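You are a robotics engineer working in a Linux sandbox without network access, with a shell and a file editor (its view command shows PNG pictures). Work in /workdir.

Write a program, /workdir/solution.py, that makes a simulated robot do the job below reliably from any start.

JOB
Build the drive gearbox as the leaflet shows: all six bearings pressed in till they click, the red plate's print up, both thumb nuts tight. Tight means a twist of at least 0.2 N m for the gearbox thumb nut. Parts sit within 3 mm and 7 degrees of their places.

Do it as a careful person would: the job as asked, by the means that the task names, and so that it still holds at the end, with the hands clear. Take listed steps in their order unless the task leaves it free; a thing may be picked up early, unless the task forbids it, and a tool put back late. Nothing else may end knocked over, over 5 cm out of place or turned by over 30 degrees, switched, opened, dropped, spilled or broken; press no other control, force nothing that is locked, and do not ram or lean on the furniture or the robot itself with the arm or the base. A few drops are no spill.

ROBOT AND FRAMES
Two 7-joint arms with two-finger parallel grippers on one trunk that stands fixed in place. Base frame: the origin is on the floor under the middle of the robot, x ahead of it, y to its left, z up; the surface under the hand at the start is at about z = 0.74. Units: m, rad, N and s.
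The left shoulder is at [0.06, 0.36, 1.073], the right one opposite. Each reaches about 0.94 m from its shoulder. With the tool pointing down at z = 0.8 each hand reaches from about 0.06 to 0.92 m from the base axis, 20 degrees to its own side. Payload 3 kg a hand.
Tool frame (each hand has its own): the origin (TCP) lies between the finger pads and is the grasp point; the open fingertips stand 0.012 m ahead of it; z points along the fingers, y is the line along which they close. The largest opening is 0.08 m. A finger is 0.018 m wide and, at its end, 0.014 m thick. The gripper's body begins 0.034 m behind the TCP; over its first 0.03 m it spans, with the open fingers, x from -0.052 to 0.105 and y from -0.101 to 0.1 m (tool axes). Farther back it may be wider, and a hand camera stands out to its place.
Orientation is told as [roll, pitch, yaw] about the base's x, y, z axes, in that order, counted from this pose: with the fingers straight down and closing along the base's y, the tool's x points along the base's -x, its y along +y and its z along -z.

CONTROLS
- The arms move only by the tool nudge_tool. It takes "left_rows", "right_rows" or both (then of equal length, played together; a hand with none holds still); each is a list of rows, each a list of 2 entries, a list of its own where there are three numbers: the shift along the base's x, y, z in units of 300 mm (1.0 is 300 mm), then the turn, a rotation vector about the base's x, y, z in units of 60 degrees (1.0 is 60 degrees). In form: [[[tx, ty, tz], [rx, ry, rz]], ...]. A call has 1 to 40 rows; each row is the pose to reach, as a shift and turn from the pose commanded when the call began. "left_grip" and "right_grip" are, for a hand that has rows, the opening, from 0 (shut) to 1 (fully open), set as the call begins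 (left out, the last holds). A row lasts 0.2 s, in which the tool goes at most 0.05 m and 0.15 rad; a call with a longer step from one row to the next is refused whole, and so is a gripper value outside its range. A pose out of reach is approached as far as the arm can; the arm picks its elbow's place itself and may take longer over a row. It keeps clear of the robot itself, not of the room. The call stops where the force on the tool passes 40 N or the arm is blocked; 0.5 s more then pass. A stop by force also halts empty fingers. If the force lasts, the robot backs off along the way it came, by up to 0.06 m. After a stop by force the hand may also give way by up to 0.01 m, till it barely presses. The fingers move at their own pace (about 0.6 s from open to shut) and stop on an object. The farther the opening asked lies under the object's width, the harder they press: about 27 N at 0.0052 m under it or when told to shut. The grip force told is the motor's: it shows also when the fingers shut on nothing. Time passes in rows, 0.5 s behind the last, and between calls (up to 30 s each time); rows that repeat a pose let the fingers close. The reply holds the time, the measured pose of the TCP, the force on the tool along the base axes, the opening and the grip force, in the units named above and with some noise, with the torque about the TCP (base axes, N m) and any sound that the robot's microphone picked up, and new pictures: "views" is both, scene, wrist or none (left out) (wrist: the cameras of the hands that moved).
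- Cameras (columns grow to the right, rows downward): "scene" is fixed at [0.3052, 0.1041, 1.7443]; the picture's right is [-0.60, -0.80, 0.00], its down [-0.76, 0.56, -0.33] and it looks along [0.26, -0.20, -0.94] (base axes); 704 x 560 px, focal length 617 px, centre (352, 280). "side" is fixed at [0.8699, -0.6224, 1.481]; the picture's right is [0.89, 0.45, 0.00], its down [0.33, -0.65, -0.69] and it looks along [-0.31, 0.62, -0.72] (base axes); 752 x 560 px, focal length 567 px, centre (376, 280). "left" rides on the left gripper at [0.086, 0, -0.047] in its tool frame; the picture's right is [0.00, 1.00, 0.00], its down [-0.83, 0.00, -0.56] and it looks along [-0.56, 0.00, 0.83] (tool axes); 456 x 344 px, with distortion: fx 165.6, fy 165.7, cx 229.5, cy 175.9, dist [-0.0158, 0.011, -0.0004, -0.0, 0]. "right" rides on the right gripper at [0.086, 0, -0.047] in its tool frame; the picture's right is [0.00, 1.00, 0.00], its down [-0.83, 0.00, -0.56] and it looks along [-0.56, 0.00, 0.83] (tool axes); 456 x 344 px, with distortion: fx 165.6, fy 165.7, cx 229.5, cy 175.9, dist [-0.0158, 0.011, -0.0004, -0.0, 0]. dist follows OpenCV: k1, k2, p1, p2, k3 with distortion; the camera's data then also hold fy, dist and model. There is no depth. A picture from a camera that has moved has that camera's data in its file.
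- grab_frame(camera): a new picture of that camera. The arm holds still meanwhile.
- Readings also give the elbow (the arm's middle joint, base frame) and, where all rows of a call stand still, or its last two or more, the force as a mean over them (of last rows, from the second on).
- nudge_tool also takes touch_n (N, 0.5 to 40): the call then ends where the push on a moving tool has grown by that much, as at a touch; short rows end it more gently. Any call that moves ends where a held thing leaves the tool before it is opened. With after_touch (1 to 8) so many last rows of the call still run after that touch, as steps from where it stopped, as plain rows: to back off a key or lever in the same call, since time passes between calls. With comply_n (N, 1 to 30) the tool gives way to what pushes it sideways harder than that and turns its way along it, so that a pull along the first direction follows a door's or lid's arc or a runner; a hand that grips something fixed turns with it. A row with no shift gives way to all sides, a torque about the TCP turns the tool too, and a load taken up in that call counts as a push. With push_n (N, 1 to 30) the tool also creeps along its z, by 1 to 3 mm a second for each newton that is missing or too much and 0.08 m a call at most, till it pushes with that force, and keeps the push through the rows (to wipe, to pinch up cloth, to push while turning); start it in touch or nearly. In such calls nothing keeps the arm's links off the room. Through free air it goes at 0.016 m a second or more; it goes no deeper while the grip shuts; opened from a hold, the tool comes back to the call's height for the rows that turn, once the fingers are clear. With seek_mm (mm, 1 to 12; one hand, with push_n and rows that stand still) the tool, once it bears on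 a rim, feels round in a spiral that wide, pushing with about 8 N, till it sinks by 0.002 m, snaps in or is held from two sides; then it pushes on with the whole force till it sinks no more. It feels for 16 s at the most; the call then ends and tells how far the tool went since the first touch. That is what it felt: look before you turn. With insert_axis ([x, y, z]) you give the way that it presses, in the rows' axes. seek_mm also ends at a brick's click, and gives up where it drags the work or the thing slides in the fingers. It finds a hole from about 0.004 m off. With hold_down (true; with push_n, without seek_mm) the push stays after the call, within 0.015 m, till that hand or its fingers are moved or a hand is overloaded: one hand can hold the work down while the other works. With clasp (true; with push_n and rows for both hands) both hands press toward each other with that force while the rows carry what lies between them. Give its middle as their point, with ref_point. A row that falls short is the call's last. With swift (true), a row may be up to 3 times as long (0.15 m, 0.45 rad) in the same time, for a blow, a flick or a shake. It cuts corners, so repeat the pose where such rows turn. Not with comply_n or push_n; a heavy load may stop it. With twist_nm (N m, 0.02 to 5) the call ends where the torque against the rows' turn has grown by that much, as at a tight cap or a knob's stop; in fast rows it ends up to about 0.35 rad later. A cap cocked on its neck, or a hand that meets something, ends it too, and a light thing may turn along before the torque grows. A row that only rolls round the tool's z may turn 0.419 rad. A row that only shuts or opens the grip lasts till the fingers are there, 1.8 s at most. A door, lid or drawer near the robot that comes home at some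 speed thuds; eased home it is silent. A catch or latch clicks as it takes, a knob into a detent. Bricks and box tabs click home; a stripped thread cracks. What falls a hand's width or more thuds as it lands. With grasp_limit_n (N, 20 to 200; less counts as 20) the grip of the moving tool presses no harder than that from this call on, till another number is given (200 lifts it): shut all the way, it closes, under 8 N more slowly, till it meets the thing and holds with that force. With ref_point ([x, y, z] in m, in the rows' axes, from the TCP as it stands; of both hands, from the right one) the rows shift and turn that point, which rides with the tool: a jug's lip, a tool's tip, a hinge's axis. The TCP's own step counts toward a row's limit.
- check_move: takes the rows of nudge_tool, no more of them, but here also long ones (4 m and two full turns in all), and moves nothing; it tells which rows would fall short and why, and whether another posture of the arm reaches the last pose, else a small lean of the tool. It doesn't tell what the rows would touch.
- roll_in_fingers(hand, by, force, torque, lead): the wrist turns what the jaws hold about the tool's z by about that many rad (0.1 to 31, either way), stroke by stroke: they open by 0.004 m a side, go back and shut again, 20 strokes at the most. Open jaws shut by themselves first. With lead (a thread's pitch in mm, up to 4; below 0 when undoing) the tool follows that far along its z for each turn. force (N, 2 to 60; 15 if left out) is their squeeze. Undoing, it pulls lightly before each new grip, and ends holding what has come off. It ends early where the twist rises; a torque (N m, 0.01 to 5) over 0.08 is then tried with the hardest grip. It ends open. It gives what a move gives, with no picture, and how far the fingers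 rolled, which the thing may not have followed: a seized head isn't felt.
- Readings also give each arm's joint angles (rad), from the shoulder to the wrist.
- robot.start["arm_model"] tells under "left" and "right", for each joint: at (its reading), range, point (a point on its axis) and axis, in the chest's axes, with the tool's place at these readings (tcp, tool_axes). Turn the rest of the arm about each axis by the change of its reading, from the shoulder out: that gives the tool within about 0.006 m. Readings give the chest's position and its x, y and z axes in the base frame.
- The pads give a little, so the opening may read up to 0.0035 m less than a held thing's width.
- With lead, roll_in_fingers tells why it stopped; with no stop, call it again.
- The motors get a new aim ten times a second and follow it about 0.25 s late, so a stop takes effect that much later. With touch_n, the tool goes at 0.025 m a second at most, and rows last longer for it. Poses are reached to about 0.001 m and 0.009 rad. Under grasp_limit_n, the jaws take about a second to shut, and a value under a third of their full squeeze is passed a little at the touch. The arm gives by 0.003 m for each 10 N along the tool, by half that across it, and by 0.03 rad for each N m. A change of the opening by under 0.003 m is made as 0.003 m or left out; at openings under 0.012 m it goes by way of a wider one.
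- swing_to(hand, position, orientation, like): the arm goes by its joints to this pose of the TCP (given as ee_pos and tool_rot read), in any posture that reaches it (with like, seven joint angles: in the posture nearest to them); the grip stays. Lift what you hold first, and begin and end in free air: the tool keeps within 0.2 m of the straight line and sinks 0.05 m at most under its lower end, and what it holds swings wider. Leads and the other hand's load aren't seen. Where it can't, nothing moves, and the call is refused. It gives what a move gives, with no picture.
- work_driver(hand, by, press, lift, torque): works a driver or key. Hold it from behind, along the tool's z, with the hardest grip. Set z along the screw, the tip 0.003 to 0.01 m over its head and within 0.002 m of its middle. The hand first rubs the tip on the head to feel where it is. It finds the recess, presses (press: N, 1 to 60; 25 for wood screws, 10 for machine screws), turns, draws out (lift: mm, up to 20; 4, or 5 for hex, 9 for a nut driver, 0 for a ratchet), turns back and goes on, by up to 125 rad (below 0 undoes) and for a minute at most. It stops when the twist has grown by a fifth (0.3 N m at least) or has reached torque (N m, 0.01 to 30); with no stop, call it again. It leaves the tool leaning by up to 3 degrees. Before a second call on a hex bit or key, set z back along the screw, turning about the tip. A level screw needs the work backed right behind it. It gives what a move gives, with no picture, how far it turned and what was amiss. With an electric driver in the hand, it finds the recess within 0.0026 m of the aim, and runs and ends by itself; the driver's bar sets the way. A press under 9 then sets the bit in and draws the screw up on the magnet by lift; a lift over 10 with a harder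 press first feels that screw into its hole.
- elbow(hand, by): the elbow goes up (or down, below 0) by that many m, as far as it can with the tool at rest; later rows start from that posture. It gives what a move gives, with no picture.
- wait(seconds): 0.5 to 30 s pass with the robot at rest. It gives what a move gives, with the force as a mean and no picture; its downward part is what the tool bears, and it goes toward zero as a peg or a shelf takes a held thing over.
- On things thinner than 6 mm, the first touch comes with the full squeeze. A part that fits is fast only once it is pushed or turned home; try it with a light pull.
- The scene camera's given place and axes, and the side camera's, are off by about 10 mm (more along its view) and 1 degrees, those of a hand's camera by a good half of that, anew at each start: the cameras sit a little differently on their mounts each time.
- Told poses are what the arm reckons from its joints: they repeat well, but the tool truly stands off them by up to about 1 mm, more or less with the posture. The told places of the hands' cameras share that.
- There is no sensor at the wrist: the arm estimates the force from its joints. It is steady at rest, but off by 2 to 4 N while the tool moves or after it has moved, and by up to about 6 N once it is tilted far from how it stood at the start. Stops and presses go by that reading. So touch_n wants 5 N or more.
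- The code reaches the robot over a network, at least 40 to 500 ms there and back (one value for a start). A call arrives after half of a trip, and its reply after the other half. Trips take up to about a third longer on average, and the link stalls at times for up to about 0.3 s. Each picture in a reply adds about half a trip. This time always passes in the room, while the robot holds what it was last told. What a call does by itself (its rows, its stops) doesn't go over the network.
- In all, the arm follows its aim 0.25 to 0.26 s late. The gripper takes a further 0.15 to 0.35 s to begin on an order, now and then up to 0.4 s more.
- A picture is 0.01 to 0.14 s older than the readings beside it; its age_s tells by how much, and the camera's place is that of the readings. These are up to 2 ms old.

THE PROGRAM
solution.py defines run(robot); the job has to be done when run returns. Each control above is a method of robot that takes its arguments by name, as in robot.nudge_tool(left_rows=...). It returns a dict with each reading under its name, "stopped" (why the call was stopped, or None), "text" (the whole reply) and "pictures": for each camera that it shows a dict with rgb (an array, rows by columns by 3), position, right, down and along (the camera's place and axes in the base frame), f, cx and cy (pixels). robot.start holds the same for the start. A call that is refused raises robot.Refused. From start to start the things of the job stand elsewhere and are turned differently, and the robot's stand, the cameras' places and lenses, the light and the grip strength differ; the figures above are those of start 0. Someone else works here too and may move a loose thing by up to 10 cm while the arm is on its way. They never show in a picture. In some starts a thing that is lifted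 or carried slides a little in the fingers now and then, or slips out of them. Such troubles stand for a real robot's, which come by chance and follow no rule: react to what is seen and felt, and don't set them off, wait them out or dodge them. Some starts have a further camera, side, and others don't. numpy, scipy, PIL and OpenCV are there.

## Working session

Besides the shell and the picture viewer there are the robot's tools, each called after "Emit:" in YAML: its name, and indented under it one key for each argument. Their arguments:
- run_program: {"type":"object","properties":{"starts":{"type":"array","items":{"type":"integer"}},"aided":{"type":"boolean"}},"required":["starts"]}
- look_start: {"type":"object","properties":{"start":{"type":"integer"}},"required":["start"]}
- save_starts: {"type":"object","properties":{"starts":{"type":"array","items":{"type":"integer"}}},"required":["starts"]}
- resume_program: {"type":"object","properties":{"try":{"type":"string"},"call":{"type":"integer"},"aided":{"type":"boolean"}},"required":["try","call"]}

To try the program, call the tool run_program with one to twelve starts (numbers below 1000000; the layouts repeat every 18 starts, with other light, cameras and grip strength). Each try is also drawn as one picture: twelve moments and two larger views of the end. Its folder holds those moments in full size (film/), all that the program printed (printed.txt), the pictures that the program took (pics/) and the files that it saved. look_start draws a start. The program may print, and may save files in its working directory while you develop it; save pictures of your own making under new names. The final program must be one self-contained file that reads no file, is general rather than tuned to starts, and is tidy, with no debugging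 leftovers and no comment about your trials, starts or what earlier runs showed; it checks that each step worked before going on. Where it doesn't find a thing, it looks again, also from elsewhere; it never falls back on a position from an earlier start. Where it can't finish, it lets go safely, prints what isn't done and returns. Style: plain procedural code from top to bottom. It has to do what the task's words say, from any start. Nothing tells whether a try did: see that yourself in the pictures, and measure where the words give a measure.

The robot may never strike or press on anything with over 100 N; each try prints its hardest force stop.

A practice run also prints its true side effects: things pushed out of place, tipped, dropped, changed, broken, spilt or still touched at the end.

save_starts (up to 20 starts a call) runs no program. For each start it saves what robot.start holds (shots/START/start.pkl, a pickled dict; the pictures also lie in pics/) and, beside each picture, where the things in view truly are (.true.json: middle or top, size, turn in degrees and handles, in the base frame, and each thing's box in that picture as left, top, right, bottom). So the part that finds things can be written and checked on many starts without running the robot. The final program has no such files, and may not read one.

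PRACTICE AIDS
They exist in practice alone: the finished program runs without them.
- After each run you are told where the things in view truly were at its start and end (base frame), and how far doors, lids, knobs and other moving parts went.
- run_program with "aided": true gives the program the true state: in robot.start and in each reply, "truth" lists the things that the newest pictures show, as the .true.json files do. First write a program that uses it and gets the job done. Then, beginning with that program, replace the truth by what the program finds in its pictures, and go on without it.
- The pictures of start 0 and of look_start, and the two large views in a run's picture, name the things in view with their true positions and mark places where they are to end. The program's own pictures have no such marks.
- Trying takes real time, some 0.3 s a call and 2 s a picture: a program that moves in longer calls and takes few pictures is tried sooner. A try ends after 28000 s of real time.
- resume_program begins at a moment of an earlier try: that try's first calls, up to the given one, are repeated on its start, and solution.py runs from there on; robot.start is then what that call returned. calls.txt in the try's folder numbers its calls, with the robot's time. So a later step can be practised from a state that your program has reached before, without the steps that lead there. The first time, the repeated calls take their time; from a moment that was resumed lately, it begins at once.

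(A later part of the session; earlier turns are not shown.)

Emit:
run_program:
  starts: [248,249,250,251,252,254,255,256,257,258,259,229]

```text
start 248: the program ran to its end; ended at 1226 s after 688 calls; force stops 0; side effects: none; picture: runs/036_start248/film.png
truly, at the start (base frame, m): gearbox base middle [0.644, -0.054, 0.771], turned -100.0 degrees; front plate middle [0.78, -0.084, 0.757], turned -94.0 degrees; short gear shaft middle [0.736, 0.074, 0.764], turned -97.0 degrees; short gear shaft middle [0.588, 0.103, 0.764], turned -60.0 degrees; long gear shaft middle [0.693, 0.162, 0.78], turned -89.0 degrees; small black gear middle [0.797, -0.27, 0.746], turned 156.0 degrees; large black gear middle [0.501, -0.027, 0.746], turned 52.0 degrees; small bronze gear middle [0.486, -0.171, 0.746], turned -64.0 degrees; large bronze gear middle [0.578, -0.209, 0.746], turned -111.0 degrees; white spacer middle [0.539, -0.105, 0.747], turned 88.0 degrees; white spacer middle [0.722, -0.223, 0.747], turned 18.0 degrees; blue standoff middle [0.506, 0.176, 0.755], turned -3.0 degrees; blue standoff middle [0.521, 0.103, 0.755], turned -15.0 degrees; gearbox bearing middle [0.836, 0.215, 0.745], turned -135.0 degrees; gearbox bearing middle [0.665, -0.191, 0.745], turned -160.0 degrees; gearbox bearing middle [0.67, 0.094, 0.745], turned 161.0 degrees
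truly, at the end (base frame, m): gearbox base middle [0.642, -0.055, 0.771], turned -100.0 degrees; front plate middle [0.642, -0.056, 0.786], turned -101.0 degrees; short gear shaft middle [0.65, -0.013, 0.77], turned -54.0 degrees; short gear shaft middle [0.642, -0.052, 0.77], turned -71.0 degrees; long gear shaft middle [0.635, -0.092, 0.779], turned -109.0 degrees; small black gear middle [0.65, -0.013, 0.763], turned -113.0 degrees; large black gear middle [0.642, -0.053, 0.763], turned 49.0 degrees; small bronze gear middle [0.642, -0.053, 0.775], turned -71.0 degrees; large bronze gear middle [0.635, -0.092, 0.776], turned -109.0 degrees; white spacer middle [0.65, -0.013, 0.776], turned -173.0 degrees; white spacer middle [0.635, -0.092, 0.763], turned -112.0 degrees; blue standoff middle [0.642, 0.025, 0.769], turned 10.0 degrees; blue standoff middle [0.641, -0.136, 0.769], turned -178.0 degrees; gearbox bearing middle [0.635, -0.093, 0.752], turned -152.0 degrees; gearbox bearing middle [0.635, -0.092, 0.788], turned -157.0 degrees; gearbox bearing middle [0.642, -0.053, 0.752], turned 115.0 degrees

start 249: the program ran to its end; ended at 2802 s after 1475 calls; force stops 0; side effects: none; picture: runs/036_start249/film.png
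truly, at the start (base frame, m): gearbox base middle [0.64, -0.035, 0.771], turned -90.0 degrees; front plate middle [0.799, 0.054, 0.757], turned -76.0 degrees; short gear shaft middle [0.397, 0.111, 0.764], turned -115.0 degrees; short gear shaft middle [0.517, -0.085, 0.764], turned -156.0 degrees; long gear shaft middle [0.69, 0.212, 0.78], turned -96.0 degrees; small black gear middle [0.841, -0.328, 0.746], turned -91.0 degrees; large black gear middle [0.547, -0.178, 0.746], turned -2.0 degrees; small bronze gear middle [0.698, -0.288, 0.746], turned -126.0 degrees; large bronze gear middle [0.44, -0.185, 0.746], turned -108.0 degrees; white spacer middle [0.82, -0.246, 0.747], turned -49.0 degrees; white spacer middle [0.567, -0.104, 0.747], turned -136.0 degrees; blue standoff middle [0.574, -0.025, 0.755], turned -4.0 degrees; blue standoff middle [0.594, 0.102, 0.755], turned 36.0 degrees; gearbox bearing middle [0.744, 0.296, 0.745], turned 0.0 degrees; gearbox bearing middle [0.567, 0.302, 0.745], turned -38.0 degrees; gearbox bearing middle [0.751, -0.089, 0.745], turned 149.0 degrees
truly, at the end (base frame, m): gearbox base middle [0.64, -0.035, 0.771], turned -90.0 degrees; front plate middle [0.799, 0.054, 0.757], turned -76.0 degrees; short gear shaft middle [0.436, -0.043, 0.746], turned -3.0 degrees; short gear shaft middle [0.64, 0.008, 0.77], turned 90.0 degrees; long gear shaft middle [0.69, 0.212, 0.78], turned -96.0 degrees; small black gear middle [0.841, -0.328, 0.746], turned -91.0 degrees; large black gear middle [0.547, -0.178, 0.746], turned -2.0 degrees; small bronze gear middle [0.698, -0.288, 0.746], turned -126.0 degrees; large bronze gear middle [0.44, -0.185, 0.746], turned -108.0 degrees; white spacer middle [0.82, -0.246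, 0.747], turned -49.0 degrees; white spacer middle [0.567, -0.104, 0.747], turned -136.0 degrees; blue standoff middle [0.574, -0.025, 0.755], turned -4.0 degrees; blue standoff middle [0.594, 0.102, 0.755], turned 36.0 degrees; gearbox bearing middle [0.64, 0.008, 0.752], turned 37.0 degrees; gearbox bearing middle [0.64, -0.032, 0.752], turned -67.0 degrees; gearbox bearing middle [0.751, -0.089, 0.745], turned 149.0 degrees
      ^^^^^^^^^^^^^^^^^^^^^^^^^^^^^^
RuntimeError: time cap

start 250: the program ran to its end; ended at 1696 s after 941 calls; force stops 0; side effects: none; picture: runs/036_start250/film.png
truly, at the start (base frame, m): gearbox base middle [0.478, -0.003, 0.771], turned -2.0 degrees; front plate middle [0.76, 0.064, 0.757], turned -90.0 degrees; short gear shaft middle [0.692, 0.013, 0.764], turned 97.0 degrees; short gear shaft middle [0.399, 0.229, 0.764], turned 77.0 degrees; long gear shaft middle [0.728, 0.286, 0.78], turned -92.0 degrees; small black gear middle [0.777, -0.211, 0.746], turned -63.0 degrees; large black gear middle [0.513, 0.118, 0.746], turned 139.0 degrees; small bronze gear middle [0.647, -0.198, 0.746], turned -4.0 degrees; large bronze gear middle [0.507, -0.156, 0.746], turned 102.0 degrees; white spacer middle [0.663, -0.113, 0.747], turned -102.0 degrees; white spacer middle [0.585, -0.167, 0.747], turned 55.0 degrees; blue standoff middle [0.673, -0.022, 0.755], turned 19.0 degrees; blue standoff middle [0.685, 0.225, 0.755], turned 63.0 degrees; gearbox bearing middle [0.773, 0.195, 0.745], turned -147.0 degrees; gearbox bearing middle [0.631, 0.039, 0.745], turned -54.0 degrees; gearbox bearing middle [0.457, 0.258, 0.745], turned 88.0 degrees
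truly, at the end (base frame, m): gearbox base middle [0.477, -0.002, 0.771], turned -2.0 degrees; front plate middle [0.478, -0.003, 0.786], turned -2.0 degrees; short gear shaft middle [0.434, -0.001, 0.77], turned 138.0 degrees; short gear shaft middle [0.475, -0.002, 0.77], turned -11.0 degrees; long gear shaft middle [0.516, -0.004, 0.779], turned 58.0 degrees; small black gear middle [0.434, -0.001, 0.763], turned 78.0 degrees; large black gear middle [0.475, -0.002, 0.763], turned 109.0 degrees; small bronze gear middle [0.475, -0.002, 0.775], turned -11.0 degrees; large bronze gear middle [0.515, -0.004, 0.776], turned -62.0 degrees; white spacer middle [0.515, -0.004, 0.763], turned 118.0 degrees; white spacer middle [0.434, -0.001, 0.776], turned -162.0 degrees; blue standoff middle [0.398, -0.013, 0.769], turned -146.0 degrees; blue standoff middle [0.558, 0.008, 0.769], turned 73.0 degrees; gearbox bearing middle [0.516, -0.004, 0.788], turned -103.0 degrees; gearbox bearing middle [0.475, -0.002, 0.752], turned -85.0 degrees; gearbox bearing middle [0.515, -0.004, 0.752], turned -93.0 degrees

start 251: the program ran to its end; ended at 1138 s after 677 calls; force stops 0; side effects: none; picture: runs/036_start251/film.png
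truly, at the start (base frame, m): gearbox base middle [0.57, 0.089, 0.771], turned -91.0 degrees; front plate middle [0.76, 0.114, 0.757], turned -90.0 degrees; short gear shaft middle [0.638, 0.152, 0.764], turned 94.0 degrees; short gear shaft middle [0.66, 0.231, 0.764], turned -34.0 degrees; long gear shaft middle [0.689, 0.341, 0.78], turned -103.0 degrees; small black gear middle [0.465, 0.081, 0.746], turned -55.0 degrees; large black gear middle [0.427, -0.088, 0.746], turned 102.0 degrees; small bronze gear middle [0.525, -0.126, 0.746], turned -107.0 degrees; large bronze gear middle [0.807, -0.166, 0.746], turned 73.0 degrees; white spacer middle [0.435, 0.152, 0.747], turned 129.0 degrees; white spacer middle [0.771, -0.085, 0.747], turned -144.0 degrees; blue standoff middle [0.69, 0.068, 0.755], turned -72.0 degrees; blue standoff middle [0.524, 0.404, 0.755], turned -39.0 degrees; gearbox bearing middle [0.617, -0.072, 0.745], turned -109.0 degrees; gearbox bearing middle [0.361, 0.121, 0.745], turned 7.0 degrees; gearbox bearing middle [0.562, 0.232, 0.745], turned -165.0 degrees
truly, at the end (base frame, m): gearbox base middle [0.57, 0.089, 0.771], turned -91.0 degrees; front plate middle [0.57, 0.088, 0.786], turned -91.0 degrees; short gear shaft middle [0.57, 0.092, 0.77], turned 76.0 degrees; short gear shaft middle [0.571, 0.132, 0.77], turned -16.0 degrees; long gear shaft middle [0.57, 0.051, 0.779], turned -92.0 degrees; small black gear middle [0.571, 0.132, 0.763], turned -76.0 degrees; large black gear middle [0.57, 0.092, 0.763], turned 76.0 degrees; small bronze gear middle [0.57, 0.092, 0.775], turned -104.0 degrees; large bronze gear middle [0.57, 0.051, 0.776], turned 148.0 degrees; white spacer middle [0.57, 0.051, 0.763], turned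 148.0 degrees; white spacer middle [0.571, 0.132, 0.776], turned -76.0 degrees; blue standoff middle [0.558, 0.167, 0.769], turned -136.0 degrees; blue standoff middle [0.583, 0.009, 0.769], turned -106.0 degrees; gearbox bearing middle [0.571, 0.092, 0.752], turned -176.0 degrees; gearbox bearing middle [0.571, 0.132, 0.752], turned -31.0 degrees; gearbox bearing middle [0.57, 0.092, 0.788], turned 179.0 degrees

start 252: the program ran to its end; ended at 1874 s after 1100 calls; force stops 2, the hardest at 45 N; side effects: gb plate is still touched; picture: runs/036_start252/film.png
truly, at the start (base frame, m): gearbox base middle [0.534, -0.107, 0.771], turned 175.0 degrees; front plate middle [0.76, -0.086, 0.757], turned -90.0 degrees; short gear shaft middle [0.616, -0.03, 0.764], turned 147.0 degrees; short gear shaft middle [0.555, 0.093, 0.764], turned -4.0 degrees; long gear shaft middle [0.671, 0.146, 0.78], turned -103.0 degrees; small black gear middle [0.627, -0.364, 0.746], turned -166.0 degrees; large black gear middle [0.491, -0.346, 0.746], turned -131.0 degrees; small bronze gear middle [0.611, 0.062, 0.746], turned 18.0 degrees; large bronze gear middle [0.456, -0.231, 0.746], turned 8.0 degrees; white spacer middle [0.715, -0.355, 0.747], turned 74.0 degrees; white spacer middle [0.567, -0.322, 0.747], turned -93.0 degrees; blue standoff middle [0.574, 0.003, 0.755], turned -43.0 degrees; blue standoff middle [0.572, -0.237, 0.755], turned -131.0 degrees; gearbox bearing middle [0.764, 0.218, 0.745], turned 150.0 degrees; gearbox bearing middle [0.692, 0.031, 0.745], turned -173.0 degrees; gearbox bearing middle [0.651, -0.288, 0.745], turned 123.0 degrees
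truly, at the end (base frame, m): gearbox base middle [0.534, -0.108, 0.771], turned 176.0 degrees; front plate middle [0.3, 0.553, 0.989], turned 91.0 degrees; short gear shaft middle [0.577, -0.111, 0.77], turned -8.0 degrees; short gear shaft middle [0.536, -0.108, 0.77], turned -102.0 degrees; long gear shaft middle [0.496, -0.105, 0.779], turned 91.0 degrees; small black gear middle [0.576, -0.111, 0.763], turned 52.0 degrees; large black gear middle [0.536, -0.108, 0.763], turned -165.0 degrees; small bronze gear middle [0.536, -0.108, 0.775], turned 21.0 degrees; large bronze gear middle [0.496, -0.105, 0.776], turned 151.0 degrees; white spacer middle [0.577, -0.111, 0.776], turned -68.0 degrees; white spacer middle [0.496, -0.105, 0.763], turned 30.0 degrees; blue standoff middle [0.453, -0.116, 0.769], turned 97.0 degrees; blue standoff middle [0.613, -0.099, 0.769], turned 74.0 degrees; gearbox bearing middle [0.764, 0.218, 0.745], turned 150.0 degrees; gearbox bearing middle [0.692, 0.031, 0.745], turned -173.0 degrees; gearbox bearing middle [0.536, -0.108, 0.752], turned 97.0 degrees

start 254: the program ran to its end; ended at 1305 s after 708 calls; force stops 0; side effects: none; picture: runs/036_start254/film.png
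truly, at the start (base frame, m): gearbox base middle [0.652, 0.049, 0.771], turned -84.0 degrees; front plate middle [0.815, 0.023, 0.757], turned -89.0 degrees; short gear shaft middle [0.655, 0.274, 0.764], turned -49.0 degrees; short gear shaft middle [0.736, 0.021, 0.764], turned 105.0 degrees; long gear shaft middle [0.631, 0.233, 0.78], turned -75.0 degrees; small black gear middle [0.789, -0.213, 0.746], turned -123.0 degrees; large black gear middle [0.458, 0.014, 0.746], turned 143.0 degrees; small bronze gear middle [0.544, -0.238, 0.746], turned -158.0 degrees; large bronze gear middle [0.706, -0.25, 0.746], turned 99.0 degrees; white spacer middle [0.521, 0.113, 0.747], turned -109.0 degrees; white spacer middle [0.823, -0.259, 0.747], turned 166.0 degrees; blue standoff middle [0.543, -0.081, 0.755], turned 85.0 degrees; blue standoff middle [0.584, 0.333, 0.755], turned 34.0 degrees; gearbox bearing middle [0.656, 0.365, 0.745], turned -118.0 degrees; gearbox bearing middle [0.72, 0.274, 0.745], turned -84.0 degrees; gearbox bearing middle [0.737, -0.146, 0.745], turned 168.0 degrees
truly, at the end (base frame, m): gearbox base middle [0.651, 0.05, 0.771], turned -83.0 degrees; front plate middle [0.651, 0.049, 0.786], turned -84.0 degrees; short gear shaft middle [0.651, 0.053, 0.77], turned -29.0 degrees; short gear shaft middle [0.646, 0.093, 0.77], turned -154.0 degrees; long gear shaft middle [0.655, 0.012, 0.779], turned -71.0 degrees; small black gear middle [0.646, 0.093, 0.763], turned -36.0 degrees; large black gear middle [0.651, 0.053, 0.763], turned 151.0 degrees; small bronze gear middle [0.651, 0.053, 0.775], turned -149.0 degrees; large bronze gear middle [0.655, 0.012, 0.776], turned 109.0 degrees; white spacer middle [0.655, 0.012,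 0.763], turned 169.0 degrees; white spacer middle [0.646, 0.093, 0.776], turned -154.0 degrees; blue standoff middle [0.628, 0.126, 0.769], turned 90.0 degrees; blue standoff middle [0.674, -0.028, 0.769], turned -32.0 degrees; gearbox bearing middle [0.651, 0.053, 0.788], turned 116.0 degrees; gearbox bearing middle [0.646, 0.093, 0.788], turned -25.0 degrees; gearbox bearing middle [0.651, 0.053, 0.752], turned 155.0 degrees

start 255: the program did not end by itself; ended at 488 s after 266 calls; force stops 17, the hardest at 60 N; side effects: none; picture: runs/036_start255/film.png
truly, at the start (base frame, m): gearbox base middle [0.59, -0.085, 0.771], turned -90.0 degrees; front plate middle [0.755, -0.04, 0.757], turned -94.0 degrees; short gear shaft middle [0.59, 0.122, 0.764], turned -134.0 degrees; short gear shaft middle [0.672, -0.05, 0.764], turned 160.0 degrees; long gear shaft middle [0.73, 0.162, 0.78], turned -66.0 degrees; small black gear middle [0.721, -0.295, 0.746], turned -5.0 degrees; large black gear middle [0.531, -0.295, 0.746], turned -68.0 degrees; small bronze gear middle [0.621, -0.245, 0.746], turned 12.0 degrees; large bronze gear middle [0.649, -0.324, 0.746], turned 134.0 degrees; white spacer middle [0.673, -0.241, 0.747], turned -142.0 degrees; white spacer middle [0.686, -0.113, 0.747], turned 61.0 degrees; blue standoff middle [0.418, -0.078, 0.755], turned 73.0 degrees; blue standoff middle [0.515, 0.193, 0.755], turned 18.0 degrees; gearbox bearing middle [0.461, 0.066, 0.745], turned -145.0 degrees; gearbox bearing middle [0.462, -0.13, 0.745], turned -44.0 degrees; gearbox bearing middle [0.446, 0.149, 0.745], turned 152.0 degrees
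truly, at the end (base frame, m): gearbox base middle [0.59, -0.085, 0.771], turned -90.0 degrees; front plate middle [0.755, -0.04, 0.757], turned -94.0 degrees; short gear shaft middle [0.59, -0.083, 0.77], turned -121.0 degrees; short gear shaft middle [0.59, -0.042, 0.77], turned 31.0 degrees; long gear shaft middle [0.59, -0.123, 0.779], turned -45.0 degrees; small black gear middle [0.722, -0.362, 0.746], turned -10.0 degrees; large black gear middle [0.531, -0.295, 0.746], turned -68.0 degrees; small bronze gear middle [0.621, -0.245, 0.746], turned 12.0 degrees; large bronze gear middle [0.649, -0.324, 0.746], turned 134.0 degrees; white spacer middle [0.673, -0.241, 0.747], turned -142.0 degrees; white spacer middle [0.686, -0.113, 0.747], turned 61.0 degrees; blue standoff middle [0.418, -0.078, 0.755], turned 73.0 degrees; blue standoff middle [0.515, 0.193, 0.755], turned 18.0 degrees; gearbox bearing middle [0.461, 0.066, 0.745], turned -145.0 degrees; gearbox bearing middle [0.59, -0.042, 0.752], turned -84.0 degrees; gearbox bearing middle [0.59, -0.083, 0.752], turned 91.0 degrees

start 256: the program ran to its end; ended at 1503 s after 779 calls; force stops 0; side effects: none; picture: runs/036_start256/film.png
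truly, at the start (base frame, m): gearbox base middle [0.45, 0.088, 0.771], turned -9.0 degrees; front plate middle [0.751, 0.09, 0.757], turned -99.0 degrees; short gear shaft middle [0.585, 0.112, 0.764], turned -115.0 degrees; short gear shaft middle [0.63, 0.191, 0.764], turned -133.0 degrees; long gear shaft middle [0.65, 0.246, 0.78], turned -92.0 degrees; small black gear middle [0.462, 0.207, 0.746], turned -173.0 degrees; large black gear middle [0.575, -0.137, 0.746], turned 6.0 degrees; small bronze gear middle [0.587, -0.223, 0.746], turned -160.0 degrees; large bronze gear middle [0.701, -0.163, 0.746], turned 96.0 degrees; white spacer middle [0.727, -0.097, 0.747], turned -130.0 degrees; white spacer middle [0.672, -0.078, 0.747], turned 109.0 degrees; blue standoff middle [0.547, 0.345, 0.755], turned -118.0 degrees; blue standoff middle [0.667, 0.309, 0.755], turned 169.0 degrees; gearbox bearing middle [0.384, 0.246, 0.745], turned 179.0 degrees; gearbox bearing middle [0.62, -0.054, 0.745], turned 96.0 degrees; gearbox bearing middle [0.521, -0.044, 0.745], turned -60.0 degrees
truly, at the end (base frame, m): gearbox base middle [0.45, 0.087, 0.771], turned -9.0 degrees; front plate middle [0.451, 0.087, 0.786], turned -9.0 degrees; short gear shaft middle [0.408, 0.094, 0.77], turned 32.0 degrees; short gear shaft middle [0.448, 0.088, 0.77], turned -109.0 degrees; long gear shaft middle [0.488, 0.082, 0.779], turned -82.0 degrees; small black gear middle [0.408, 0.094, 0.763], turned 32.0 degrees; large black gear middle [0.448, 0.088, 0.763], turned 11.0 degrees; small bronze gear middle [0.448, 0.088, 0.775], turned -167.0 degrees; large bronze gear middle [0.488, 0.082, 0.776], turned -82.0 degrees; white spacer middle [0.408, 0.094, 0.776],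 turned 33.0 degrees; white spacer middle [0.488, 0.082, 0.763], turned 98.0 degrees; blue standoff middle [0.371, 0.085, 0.769], turned 71.0 degrees; blue standoff middle [0.532, 0.089, 0.769], turned -12.0 degrees; gearbox bearing middle [0.408, 0.094, 0.752], turned 12.0 degrees; gearbox bearing middle [0.448, 0.088, 0.752], turned 66.0 degrees; gearbox bearing middle [0.448, 0.088, 0.788], turned -39.0 degrees

start 257: the program ran to its end; ended at 1222 s after 753 calls; force stops 0; side effects: none; picture: runs/036_start257/film.png
truly, at the start (base frame, m): gearbox base middle [0.59, 0.065, 0.771], turned -90.0 degrees; front plate middle [0.747, 0.046, 0.757], turned -102.0 degrees; short gear shaft middle [0.635, 0.352, 0.764], turned -127.0 degrees; short gear shaft middle [0.434, 0.277, 0.764], turned -112.0 degrees; long gear shaft middle [0.744, 0.304, 0.78], turned -86.0 degrees; small black gear middle [0.796, -0.134, 0.746], turned 1.0 degrees; large black gear middle [0.382, -0.098, 0.746], turned -75.0 degrees; small bronze gear middle [0.762, -0.2, 0.746], turned 82.0 degrees; large bronze gear middle [0.635, -0.111, 0.746], turned 114.0 degrees; white spacer middle [0.525, -0.045, 0.747], turned 81.0 degrees; white spacer middle [0.49, -0.235, 0.747], turned -82.0 degrees; blue standoff middle [0.53, 0.121, 0.755], turned -131.0 degrees; blue standoff middle [0.526, 0.196, 0.755], turned -129.0 degrees; gearbox bearing middle [0.85, 0.346, 0.745], turned 6.0 degrees; gearbox bearing middle [0.468, -0.108, 0.745], turned -22.0 degrees; gearbox bearing middle [0.599, 0.238, 0.745], turned 32.0 degrees
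truly, at the end (base frame, m): gearbox base middle [0.589, 0.065, 0.771], turned -89.0 degrees; front plate middle [0.589, 0.064, 0.786], turned -90.0 degrees; short gear shaft middle [0.589, 0.068, 0.77], turned -126.0 degrees; short gear shaft middle [0.588, 0.108, 0.77], turned -26.0 degrees; long gear shaft middle [0.589, 0.027, 0.779], turned -60.0 degrees; small black gear middle [0.588, 0.108, 0.763], turned 94.0 degrees; large black gear middle [0.589, 0.068, 0.763], turned -66.0 degrees; small bronze gear middle [0.589, 0.068, 0.775], turned -126.0 degrees; large bronze gear middle [0.589, 0.027, 0.776], turned 120.0 degrees; white spacer middle [0.588, 0.108, 0.776], turned 154.0 degrees; white spacer middle [0.589, 0.027, 0.763], turned -180.0 degrees; blue standoff middle [0.603, -0.015, 0.769], turned 151.0 degrees; blue standoff middle [0.574, 0.143, 0.769], turned -120.0 degrees; gearbox bearing middle [0.589, 0.027, 0.788], turned -37.0 degrees; gearbox bearing middle [0.589, 0.068, 0.752], turned -78.0 degrees; gearbox bearing middle [0.589, 0.027, 0.752], turned 48.0 degrees

start 258: the program ran to its end; ended at 1524 s after 884 calls; force stops 0; side effects: none; picture: runs/036_start258/film.png
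truly, at the start (base frame, m): gearbox base middle [0.499, -0.078, 0.771], turned 178.0 degrees; front plate middle [0.779, -0.105, 0.757], turned -89.0 degrees; short gear shaft middle [0.751, 0.066, 0.764], turned 160.0 degrees; short gear shaft middle [0.636, 0.241, 0.764], turned 63.0 degrees; long gear shaft middle [0.618, 0.123, 0.78], turned -102.0 degrees; small black gear middle [0.573, 0.059, 0.746], turned -42.0 degrees; large black gear middle [0.559, -0.347, 0.746], turned -26.0 degrees; small bronze gear middle [0.579, -0.178, 0.746], turned -52.0 degrees; large bronze gear middle [0.767, -0.343, 0.746], turned -4.0 degrees; white spacer middle [0.712, -0.178, 0.747], turned -82.0 degrees; white spacer middle [0.68, -0.095, 0.747], turned 112.0 degrees; blue standoff middle [0.796, 0.101, 0.755], turned -76.0 degrees; blue standoff middle [0.666, 0.044, 0.755], turned -89.0 degrees; gearbox bearing middle [0.644, -0.175, 0.745], turned -167.0 degrees; gearbox bearing middle [0.666, -0.007, 0.745], turned 78.0 degrees; gearbox bearing middle [0.386, -0.256, 0.745], turned 9.0 degrees
truly, at the end (base frame, m): gearbox base middle [0.497, -0.077, 0.771], turned 177.0 degrees; front plate middle [0.496, -0.076, 0.786], turned 177.0 degrees; short gear shaft middle [0.499, -0.076, 0.77], turned -169.0 degrees; short gear shaft middle [0.54, -0.079, 0.77], turned -158.0 degrees; long gear shaft middle [0.459, -0.074, 0.779], turned 65.0 degrees; small black gear middle [0.54, -0.079, 0.763], turned 82.0 degrees; large black gear middle [0.499, -0.077, 0.763], turned -50.0 degrees; small bronze gear middle [0.499, -0.076, 0.775], turned -48.0 degrees; large bronze gear middle [0.459, -0.074, 0.776], turned 125.0 degrees; white spacer middle [0.459,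 -0.074, 0.763], turned 64.0 degrees; white spacer middle [0.54, -0.079, 0.776], turned -38.0 degrees; blue standoff middle [0.417, -0.086, 0.769], turned 122.0 degrees; blue standoff middle [0.576, -0.067, 0.769], turned 111.0 degrees; gearbox bearing middle [0.459, -0.074, 0.752], turned 55.0 degrees; gearbox bearing middle [0.54, -0.079, 0.752], turned 29.0 degrees; gearbox bearing middle [0.499, -0.076, 0.788], turned 3.0 degrees

start 259: the program ran to its end; ended at 2615 s after 1495 calls; force stops 0; side effects: none; picture: runs/036_start259/film.png
truly, at the start (base frame, m): gearbox base middle [0.546, 0.052, 0.771], turned -11.0 degrees; front plate middle [0.776, 0.005, 0.757], turned -84.0 degrees; short gear shaft middle [0.778, 0.149, 0.764], turned 37.0 degrees; short gear shaft middle [0.682, 0.156, 0.764], turned -159.0 degrees; long gear shaft middle [0.665, 0.237, 0.78], turned -92.0 degrees; small black gear middle [0.674, -0.249, 0.746], turned 102.0 degrees; large black gear middle [0.603, -0.13, 0.746], turned -143.0 degrees; small bronze gear middle [0.529, 0.181, 0.746], turned -2.0 degrees; large bronze gear middle [0.566, -0.241, 0.746], turned -151.0 degrees; white spacer middle [0.804, -0.192, 0.747], turned -83.0 degrees; white spacer middle [0.503, -0.068, 0.747], turned 152.0 degrees; blue standoff middle [0.407, 0.132, 0.755], turned 8.0 degrees; blue standoff middle [0.821, 0.313, 0.755], turned -101.0 degrees; gearbox bearing middle [0.671, 0.35, 0.745], turned -94.0 degrees; gearbox bearing middle [0.67, -0.041, 0.745], turned -89.0 degrees; gearbox bearing middle [0.711, 0.296, 0.745], turned 80.0 degrees
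truly, at the end (base frame, m): gearbox base middle [0.546, 0.052, 0.771], turned -11.0 degrees; front plate middle [0.776, 0.005, 0.757], turned -84.0 degrees; short gear shaft middle [0.431, 0.457, 0.746], turned 128.0 degrees; short gear shaft middle [0.682, 0.156, 0.764], turned -159.0 degrees; long gear shaft middle [0.665, 0.237, 0.78], turned -92.0 degrees; small black gear middle [0.674, -0.249, 0.746], turned 102.0 degrees; large black gear middle [0.603, -0.13, 0.746], turned -143.0 degrees; small bronze gear middle [0.529, 0.181, 0.746], turned -2.0 degrees; large bronze gear middle [0.566, -0.241, 0.746], turned -151.0 degrees; white spacer middle [0.804, -0.192, 0.747], turned -83.0 degrees; white spacer middle [0.503, -0.068, 0.747], turned 152.0 degrees; blue standoff middle [0.407, 0.132, 0.755], turned 8.0 degrees; blue standoff middle [0.821, 0.313, 0.755], turned -101.0 degrees; gearbox bearing middle [0.671, 0.35, 0.745], turned -94.0 degrees; gearbox bearing middle [0.503, 0.061, 0.752], turned 8.0 degrees; gearbox bearing middle [0.711, 0.296, 0.745], turned 80.0 degrees

start 229: the program ran to its end; ended at 1993 s after 910 calls; force stops 0; side effects: none; picture: runs/036_start229/film.png
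truly, at the start (base frame, m): gearbox base middle [0.503, 0.042, 0.771], turned 37.0 degrees; front plate middle [0.776, 0.073, 0.757], turned -83.0 degrees; short gear shaft middle [0.697, 0.261, 0.764], turned 76.0 degrees; short gear shaft middle [0.642, 0.355, 0.764], turned 110.0 degrees; long gear shaft middle [0.665, 0.197, 0.78], turned -83.0 degrees; small black gear middle [0.701, -0.269, 0.746], turned -179.0 degrees; large black gear middle [0.526, -0.189, 0.746], turned -62.0 degrees; small bronze gear middle [0.736, -0.223, 0.746], turned -2.0 degrees; large bronze gear middle [0.653, -0.205, 0.746], turned 177.0 degrees; white spacer middle [0.524, -0.266, 0.747], turned -19.0 degrees; white spacer middle [0.636, -0.05, 0.747], turned 177.0 degrees; blue standoff middle [0.456, 0.24, 0.755], turned 33.0 degrees; blue standoff middle [0.599, -0.105, 0.755], turned 155.0 degrees; gearbox bearing middle [0.554, 0.352, 0.745], turned -59.0 degrees; gearbox bearing middle [0.686, 0.006, 0.745], turned -25.0 degrees; gearbox bearing middle [0.8, 0.312, 0.745], turned -5.0 degrees
truly, at the end (base frame, m): gearbox base middle [0.504, 0.042, 0.771], turned 37.0 degrees; front plate middle [0.505, 0.042, 0.786], turned 37.0 degrees; short gear shaft middle [0.47, 0.016, 0.77], turned -40.0 degrees; short gear shaft middle [0.502, 0.04, 0.77], turned 108.0 degrees; long gear shaft middle [0.535, 0.065, 0.779], turned -46.0 degrees; small black gear middle [0.47, 0.016, 0.763], turned -159.0 degrees; large black gear middle [0.502, 0.041, 0.763], turned -72.0 degrees; small bronze gear middle [0.502, 0.041, 0.775], turned 48.0 degrees; large bronze gear middle [0.534, 0.065, 0.776], turned 14.0 degrees; white spacer middle [0.47, 0.016, 0.776], turned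 141.0 degrees; white spacer middle [0.534, 0.065, 0.763], turned -166.0 degrees; blue standoff middle [0.45, -0.017, 0.769], turned -29.0 degrees; gearbox bearing middle [0.534, 0.065, 0.752], turned -171.0 degrees; gearbox bearing middle [0.535, 0.065, 0.788], turned 122.0 degrees; gearbox bearing middle [0.47, 0.016, 0.788], turned -45.0 degrees; gearbox bearing middle [0.502, 0.04, 0.788], turned -38.0 degrees
```

```bash
cd /workdir; for s in 249 252 255 259 229 250 258; do d=runs/036_start$s; echo == $s $(grep -c DONE $d/out.txt); grep -E "PRINT|Trace" $d/out.txt | cut -c1-130 | awk '{k=$0; sub(/^ *[0-9.]+ */,"",k); if(k!=p) print; else n++; p=k} END{print "repeats", n}' | head -30; done; cat dev/r.sh dev/s.sh
```

```text
== 249 4
 138.3  PRINT Step 1: stopped in row 16 (left hand): the held thing left the tool; the commanded pose is now the measured one.
 334.6  PRINT Step 5: stopped in row 10 (left hand): the held thing left the tool; the commanded pose is now the measured one.
 496.4  PRINT Step 5: stopped in row 1 (right hand): the held thing left the tool; the commanded pose is now the measured one.
1075.0  PRINT Step 5: stopped in row 6 (left hand): the held thing left the tool; the commanded pose is now the measured one.
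1424.0  PRINT Step 5: stopped in row 8 (right hand): the held thing left the tool; the commanded pose is now the measured one.
2231.6  PRINT Step 5: stopped in row 5 (left hand): the held thing left the tool; the commanded pose is now the measured one.
2398.4  PRINT Step 5: stopped in row 7 (right hand): the held thing left the tool; the commanded pose is now the measured one.
2802.1  Traceback (most recent call last):
repeats 
== 252 14
 242.3  PRINT Step 5: no hand can take the short shaft.
 677.3  PRINT Step 15: stopped in row 1 (right hand): the force on the tool passed its limit at 45 N (the readings are from after 
1060.2  PRINT Step 15: the fingers do not get round the plate.
1393.6  PRINT Step 15: stopped in row 1 (left hand): the force on the tool passed its limit at 40 N (the readings are from after t
1861.6  PRINT Step 15: no plate is to be seen.
1873.4  PRINT Not done: plate at MID.
1873.4  PRINT Not done: bearing at IN.
1873.4  PRINT Not done: bearing at MID.
1873.4  PRINT Not done: bearing at OUT.
1873.4  PRINT Not done: nut at IN stud.
1873.4  PRINT Not done: nut at OUT stud.
repeats 5
== 255 6
 385.5  PRINT Step 7: the small black gear is not between the fingers.
 444.5  PRINT Step 7: stopped in row 3 (left hand): the force on the tool passed its limit at 53 N (the readings are from after th
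 445.9  PRINT Step 7: stopped in row 3 (left hand): the force on the tool passed its limit at 54 N (the readings are from after th
 447.3  PRINT Step 7: stopped in row 4 (left hand): the force on the tool passed its limit at 58 N (the readings are from after th
 448.7  PRINT Step 7: stopped in row 3 (left hand): the force on the tool passed its limit at 58 N (the readings are from after th
 450.1  PRINT Step 7: stopped in row 3 (left hand): the force on the tool passed its limit at 55 N (the readings are from after th
 451.4  PRINT Step 7: stopped in row 3 (left hand): the force on the tool passed its limit at 46 N (the readings are from after th
 452.8  PRINT Step 7: stopped in row 3 (left hand): the force on the tool passed its limit at 56 N (the readings are from after th
 454.2  PRINT Step 7: stopped in row 3 (left hand): the force on the tool passed its limit at 53 N (the readings are from after th
 455.5  PRINT Step 7: stopped in row 3 (left hand): the force on the tool passed its limit at 47 N (the readings are from after th
 457.0  PRINT Step 7: stopped in row 3 (left hand): the force on the tool passed its limit at 56 N (the readings are from after th
 458.4  PRINT Step 7: stopped in row 3 (left hand): the force on the tool passed its limit at 54 N (the readings are from after th
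 459.9  PRINT Step 7: stopped in row 3 (left hand): the force on the tool passed its limit at 47 N (the readings are from after th
 464.6  PRINT Step 7: stopped in row 3 (left hand): the force on the tool passed its limit at 54 N (the readings are from after th
 467.7  PRINT Step 7: stopped in row 3 (left hand): the force on the tool passed its limit at 60 N (the readings are from after th
 474.9  PRINT Step 7: stopped in row 3 (left hand): the force on the tool passed its limit at 47 N (the readings are from after th
 488.1  PRINT Step 7: stopped in row 3 (left hand): the force on the tool passed its limit at 54 N (the readings are from after th
repeats 1
== 259 3
 182.2  PRINT Step 3: the bearing is not between the fingers.
 272.2  PRINT Step 4: the short shaft slipped in the fingers.
 686.7  PRINT Step 4: stopped in row 14 (left hand): the held thing left the tool; the commanded pose is now the measured one.
 976.4  PRINT Step 4: the arm fell short.
2103.6  PRINT Step 4: stopped in row 8 (left hand): the held thing left the tool; the commanded pose is now the measured one.
2572.6  PRINT Step 4: the arm fell short.
2614.5  PRINT Not done: short shaft at IN.
2614.5  PRINT Not done: short shaft at MID.
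2614.5  PRINT Not done: long shaft at OUT.
2614.5  PRINT Not done: small black gear at IN.
2614.5  PRINT Not done: large black gear at MID.
2614.5  PRINT Not done: spacer at OUT.
2614.5  PRINT Not done: spacer at IN.
2614.5  PRINT Not done: small bronze gear at MID.
2614.5  PRINT Not done: large bronze gear at OUT.
2614.5  PRINT Not done: standoff at IN stud.
2614.5  PRINT Not done: standoff at OUT stud.
2614.5  PRINT Not done: plate at MID.
2614.5  PRINT Not done: bearing at IN.
2614.5  PRINT Not done: bearing at MID.
2614.5  PRINT Not done: bearing at OUT.
2614.5  PRINT Not done: nut at IN stud.
2614.5  PRINT Not done: nut at OUT stud.
repeats 1
== 229 20
 257.4  PRINT Step 3: stopped in row 13 (left hand): the held thing left the tool; the commanded pose is now the measured one.
 377.3  PRINT Step 5: no hand can take the short shaft.
1012.6  PRINT Step 15: stopped in row 14 (left hand): the held thing left the tool; the commanded pose is now the measured one.
1319.3  PRINT Step 18: stopped in row 19 (left hand): the held thing left the tool; the commanded pose is now the measured one.
1420.8  PRINT Step 19: stopped in row 22 (left hand): the held thing left the tool; the commanded pose is now the measured one.
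repeats 
== 250 20
 245.4  PRINT Step 4: stopped in row 9 (left hand): the held thing left the tool; the commanded pose is now the measured one.
1228.2  PRINT Step 18: stopped in row 5 (left hand): the held thing left the tool; the commanded pose is now the measured one.
repeats 
== 258 20
1362.5  PRINT Step 20: the nut at OUT stud does not get tight.
repeats 
#!/bin/sh
# r.sh RUN [t0 t1]: compact story
awk -v a=${2:-0} -v b=${3:-9999} '$1+0>=a && $1+0<=b' /workdir/runs/$1/out.txt | grep -E "PRINT|DONE|FORCED|LIE|choose_rescue|CPU|PROBE" | grep -v "forced drop" | sed -E 's/  */ /g; s/(DONE [0-9]+) .*/\1/; s/\[ /[/g; s/^ ([0-9]*)\.[0-9]/\1/; s/\(the readings.*//; s/; the commanded.*//; s/choose_rescue [a-z ]*\[[^]]*\]/rescue/; s/(FORCED [a-z ]* [12]) .*/\1/; s/ head -?[0-9]*//' | sed -E 's/score 0 /score /' | cut -c1-${W:-130}
#!/bin/sh
# s.sh RUN from to [all]  : log between sim times; compact unless 'all'
f=$(ls -d /workdir/runs/$1 | head -1)/out.txt
if [ -n "$4" ]; then awk -v a=$2 -v b=$3 '$1+0>=a && $1+0<=b' $f | grep -v '= align' | sed 's/  */ /g; s/ q \[[^]]*\]//' | cut -c1-170
else awk -v a=$2 -v b=$3 '$1+0>=a && $1+0<=b' $f | grep -E 'install|TRUTH|PRINT|height_err|fetch|recover|put_down|tighten' | grep -v '< install True' | sed 's/  */ /g' | cut -c1-200; fi
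```

```bash
cd /workdir; dev/s.sh 036_start255 372 452 all | cut -c1-200 | head -60; tail -8 runs/036_start255/out.txt | cut -c1-250; cat runs/036_start255/printed.txt | tail -3
```

```text
 372.4 . r 12 [ 720.2 -295.2 829.9] [ 2. 4. 95.] F [ 1.1 -0.2 -0.5] T0.16 w33.0 g0 
 375.8 . r 1 [ 720.2 -295.5 830. ] [ 2. 4. 95.] F [ 1. -0.3 -0.4] T0.15 w33.0 g0 
 376.9 # picture 31 right call 210
 376.9 = find_part small black gear [ 720.6 -295.1 740. 0. ] 0.012 -> ([ 722.2 -296.1 740. 0. ] 1.525)
 376.9 < look_at True
 376.9 > take small black gear/right[ 720.6 -295.1 754.7 97.9 0. 0. ] c1.0
 376.9 . r 5 [ 722.1 -295.5 772.6] [ 2. 4. 93.] F [ 1.4 -1. 0.2] T0.13 w33.0 g0 
 379.2 . r 5 [ 722.8 -296.5 757.7] [ 2. 3. 94.] F [ 0.8 -0.5 0.6] T0.14 w33.0 g0 
 380.9 . r 3 [ 722.2 -296.4 755.1] [ 2. 3. 94.] F [ 1.2 -0.2 -0.2] T0.15 w33.0 g0 
 382.4 . r 2 [ 722.2 -296.5 755.1] [ 2. 3. 94.] F [ 1.4 -0.2 -0.2] T0.13 w0.0 g28 
 383.9 . r 2 [ 722.3 -296.5 755.1] [ 2. 3. 94.] F [ 1.5 -0.3 -0.2] T0.14 w32.0 g0 
 385.5 PRINT Step 7: the small black gear is not between the fingers.
 385.5 > recover
 385.5 . r 7 [ 722.1 -295.9 860.4] [ 2. 0. 96.] F [ 1. -1.2 -0.7] T-0.02 w32.0 g0 
 387.7 > search small black gear
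 387.7 . r 4 [ 722.5 -296.2 980.6] [ 2. 0. 94.] F [1.2 0.2 0.1] T0.10 w32.0 g0 
 389.4 > swing right [ 300. -530. 1000. 0. 0. 0.]
 389.4 . r 0 [ 299.2 -529.8 999.9] [ 0. -5. 0.] F [ 1.1 -0.9 0.5] T0.06 w32.0 g0 
 392.6 # picture 32 scene call 219
 392.6 = new_places small black gear -> ([405.6 617.2 752. ] [ 720.5 -359.6 752. ] [347.6 533.4 752. ])
 392.6 > look_for small black gear [405.6 617.2 752. ] 0.035
 392.6 . l 13 [405.6 617.1 863.3] [ 0. 2. 1640.] F [ 0.3 -0.9 0.6] T0.07 w0.0 g28 
 396.9 . l 1 [405.6 617.1 863.4] [ 0. 2. 1640.] F [ 0.2 -0.8 0.7] T0.06 w0.0 g28 
 397.9 # picture 33 left call 222
 397.9 . l 12 [405.7 617.7 878.4] [ -5. 4. 441.] F [ 1.6 -0.6 -0.4] T-0.02 w0.0 g28 
 401.6 . l 1 [405.8 617.6 878.3] [ -5. 4. 443.] F [ 1.5 -0.6 -0.5] T-0.02 w0.0 g28 
 402.6 # picture 34 left call 225
 402.6 . l 11 [405.6 617.6 863.4] [ -3. -3. -761.] F [ 1.3 -1.7 1.7] T0.13 w0.0 g28 
 406.1 . l 1 [405.7 617.6 863.4] [ -4. -2. -759.] F [ 1.3 -1.6 1.7] T0.12 w0.0 g28 
 407.0 # picture 35 left call 228
 407.0 . l 10 [405.2 617.4 859.8] [ -3. 3. -1960.] F [ 0. -1.7 1.6] T0.13 w0.0 g28 
 410.3 . l 1 [405.1 617.3 859.8] [ -5. 3. -1959.] F [ 0.1 -1.8 1.7] T0.14 w0.0 g28 
 411.3 # picture 36 left call 231
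 411.3 LIE small black gear [415.1 664.4 748. ] tilt 18 head -173 score 1.02 []
 411.3 . l 3 [414.9 665.1 822.6] [ -5. -4. -1893.] F [ 0.2 -0.4 0.6] T0.00 w0.0 g28 
 415.0 . l 1 [414.9 665. 822.9] [ -5. -2. -1895.] F [ 0.2 -0.5 0.4] T-0.04 w0.0 g28 
 416.0 # picture 37 left call 234
 416.0 . l 10 [415.5 664.7 823.1] [ 0. -2. -689.] F [-0.3 -0.9 0.8] T0.01 w0.0 g28 
 419.3 . l 1 [415.5 664.6 823.1] [ 0. -2. -691.] F [-0.4 -0.9 0.8] T0.00 w0.0 g28 
 420.2 # picture 38 left call 237
 420.2 . l 14 [415.3 664.6 859. ] [ 0. 2. 512.] F [ 1.1 -1.3 1.3] T0.14 w0.0 g28 
 424.4 . l 1 [415.2 664.7 859. ] [ 0. 2. 510.] F [ 0.9 -1.1 1.1] T0.15 w0.0 g28 
 425.4 # picture 39 left call 240
 425.4 . l 10 [415.5 664.6 861.9] [ -4. 2. 1712.] F [0.7 0.1 1.1] T-0.01 w0.0 g28 
 428.7 . l 1 [415.5 664.5 861.7] [ -4. 3. 1711.] F [ 0.9 -0.3 1. ] T0.01 w0.0 g28 
 429.6 # picture 40 left call 243
 429.6 LIE small black gear [415.2 664.7 748. ] tilt 18 head 173 score 0.99 []
 429.6 < look_for (0.9864 [415.2 664.7 748. ] arr)
 429.6 > retrieve small black gear [415.2 664.7 748. ] arr
 429.6 > rescue small black gear [415.2 664.7 748. ] arr
 429.6 = choose_rescue small black gear [415.2 664.7 748. ] -> left[ 415.2 664.7 758.5 1971.2 0. 0. ] final -0.16 c2.1
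 429.6 . l 3 [415.4 664.3 849.6] [ -2. 2. 1970.] F [ 0.7 -0.1 2.8] T0.02 w32.0 g0 
 433.5 . l 5 [414.6 665.3 779.7] [ -4. 2. 1969.] F [ 1.3 -1.5 1.7] T-0.15 w32.0 g0 
 435.3 . l 13 {'touch_n': 7} [414.7 664.9 761.6] [ -2. 2. 1969.] F [ 0.6 -0.7 0.7] T0.09 w32.0 g0 
 438.7 . l 2 [414.7 665. 761.7] [ -4. 2. 1969.] F [ 0.6 -0.7 0.7] T0.10 w32.0 g0 
 439.9 . l 3 [415.1 664.9 758.5] [ -2. 2. 1969.] F [ 0.8 -1. 2.7] T0.08 w32.0 g0 
 441.3 . l 2 [415.3 665. 758.5] [ -4. 2. 1969.] F [ 1.4 -0.3 2.6] T-0.06 w21.8 g36 
 442.9 > put_down -0.1591
 442.9 . l 3 [415.3 665. 758.6] [ 2. 2. 1968.] F [ 2.6 2.1 -0.5] T0.02 w21.8 g36 ['stopped in row 3 (left hand): the force on the tool passed its limit at 53 N (the readi
 444.5 PRINT Step 7: stopped in row 3 (left hand): the force on the tool passed its limit at 53 N (the readings are from after the stop); the commanded pose is now the me
 467.7      . l 24  [415.  665.  760.1] [   0.    2. 1970.] F [ 4.8  4.5 -3.3] T-0.01 w21.8 g36 q [ 0.2 -0.4  0.3  1.6] ['stopped in row 3 (']
 474.9  PRINT Step 7: stopped in row 3 (left hand): the force on the tool passed its limit at 47 N (the readings are from after the stop); the commanded pose is now the measured one.
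 474.9  > recover
 474.9    > put_down 0
 474.9      . l 26  [415.  665.  760.2] [   0.    2. 1970.] F [ 3.8  4.4 -3.5] T-0.09 w21.8 g36 q [ 0.2 -0.4  0.3  1.5] ['stopped in row 3 (']
 488.1  PRINT Step 7: stopped in row 3 (left hand): the force on the tool passed its limit at 54 N (the readings are from after the stop); the commanded pose is now the measured one.
 488.1  > recover
 488.1    > put_down 0
```

```bash
cd /workdir; W=150 dev/r.sh 036_start249 300 1500 | head -60
```

```text
321 DONE 4
334 PRINT Step 5: stopped in row 10 (left hand): the held thing left the tool
358 LIE short shaft [502. 32.7 746.5] tilt 90 score 0.84 []
358 = rescue -> right[503.3 27.9 757. 1837. -523.6 0. ] final 1.04 c1.7
416 LIE short shaft [441.6 -11.7 763.9] tilt 180 score 0.81 []
416 = rescue -> right[441.5 -11.7 771.9 3704.4 -523.6 0. ] final 1.04 c4.7
476 LIE short shaft [420.8 -28.3 746.4] tilt 89 score 0.91 []
476 = rescue -> right[420.7 -33.3 756.9 1554.6 -523.6 0. ] final 1.04 c2.4
496 PRINT Step 5: stopped in row 1 (right hand): the held thing left the tool
522 LIE short shaft [418.8 -30.6 746.6] tilt 90 score 0.80 []
522 = rescue -> right[419.4 -35.6 757.1 1690.5 -523.6 0. ] final 1.04 c2.8
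588 LIE short shaft [418.2 -71.2 763.4] tilt 180 score 0.59 []
607 LIE short shaft [633.3 9.3 760.3] tilt 81 score 0.31 []
628 LIE short shaft [418.2 -71.2 763.7] tilt 180 score 0.61 []
646 LIE short shaft [418.5 -71. 763.7] tilt 179 score 0.60 []
646 = rescue -> left[418.2 -71.2 761.4 -3063.4 -523.6 0. ] final 1.05 c4.7
712 LIE short shaft [446.3 -42.6 746.6] tilt 90 score 0.80 []
712 = rescue -> right[448.1 -47.3 757.1 1920.1 -523.6 0. ] final 1.04 c1.7
770 LIE short shaft [419.4 -50.1 763.5] tilt 178 score 0.60 []
790 LIE short shaft [638. 5.5 762.6] tilt 80 score 0.29 []
810 LIE short shaft [419.2 -50.2 763.6] tilt 178 score 0.57 []
828 LIE short shaft [419.1 -50.3 764. ] tilt 179 score 0.59 []
828 = rescue -> left[419.4 -50.3 771.5 -4036.5 -523.6 0. ] final 1.08 c4.9
895 LIE short shaft [438.7 -14.3 746.3] tilt 90 score 0.91 []
895 = rescue -> right[438.7 -19.3 756.8 1556.1 -523.6 0. ] final 1.05 c2.1
954 LIE short shaft [440.2 -10.3 764. ] tilt 178 score 0.61 []
974 LIE short shaft [633.2 7.4 760. ] tilt 81 score 0.36 []
994 LIE short shaft [439.5 -10.3 763.9] tilt 180 score 0.54 []
994 = rescue -> left[440. -10.3 772. -3062.6 -523.6 0. ] final 1.01 c4.7
1055.2 LIE short shaft [436.3 22.8 746.6] tilt 89 score 0.75 []
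1055.2 = rescue -> left[436.4 17.8 753.9 -1537.9 0. 0. ] final 0.01 c4.4
1075.0 PRINT Step 5: stopped in row 6 (left hand): the held thing left the tool
1099.9 LIE short shaft [418.6 13.2 746.3] tilt 89 score 0.89 []
1099.9 = rescue -> right[420.7 8.7 757. 1993.7 -523.6 0. ] final 1.02 c1.7
1158.2 LIE short shaft [461.2 -9.3 763.8] tilt 180 score 0.80 []
1158.2 = rescue -> right[461.3 -9.3 761.8 3539.7 -523.6 0. ] final 1.04 c5.1
1220.0 LIE short shaft [433.9 1.3 746.3] tilt 89 score 0.91 []
1220.0 = rescue -> right[434.5 -3.6 756.8 1690. -523.6 0. ] final 1.04 c1.8
1278.1 LIE short shaft [421.5 -30.1 763.9] tilt 179 score 0.84 []
1278.1 = rescue -> right[421.5 -30.1 771.9 3505.6 -523.6 0. ] final 1.05 c4.9
1339.9 LIE short shaft [416.4 89.9 746.2] tilt 89 score 0.89 []
1339.9 = rescue -> right[416.9 84.9 756.8 1686.7 -523.6 0. ] final 1.02 c3.8
1399.3 LIE short shaft [422.4 50.1 763.7] tilt 179 score 0.78 []
1399.3 = rescue -> right[422.4 50.2 771.7 2545.9 -523.6 0. ] final 1.04 c4.9
1424.0 PRINT Step 5: stopped in row 8 (right hand): the held thing left the tool
1450.2 LIE short shaft [423.1 94.9 746.3] tilt 90 score 0.91 []
1450.2 = rescue -> right[422.7 99.9 756.8 1652.7 -523.6 0. ] final 1.04 c3.6
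```

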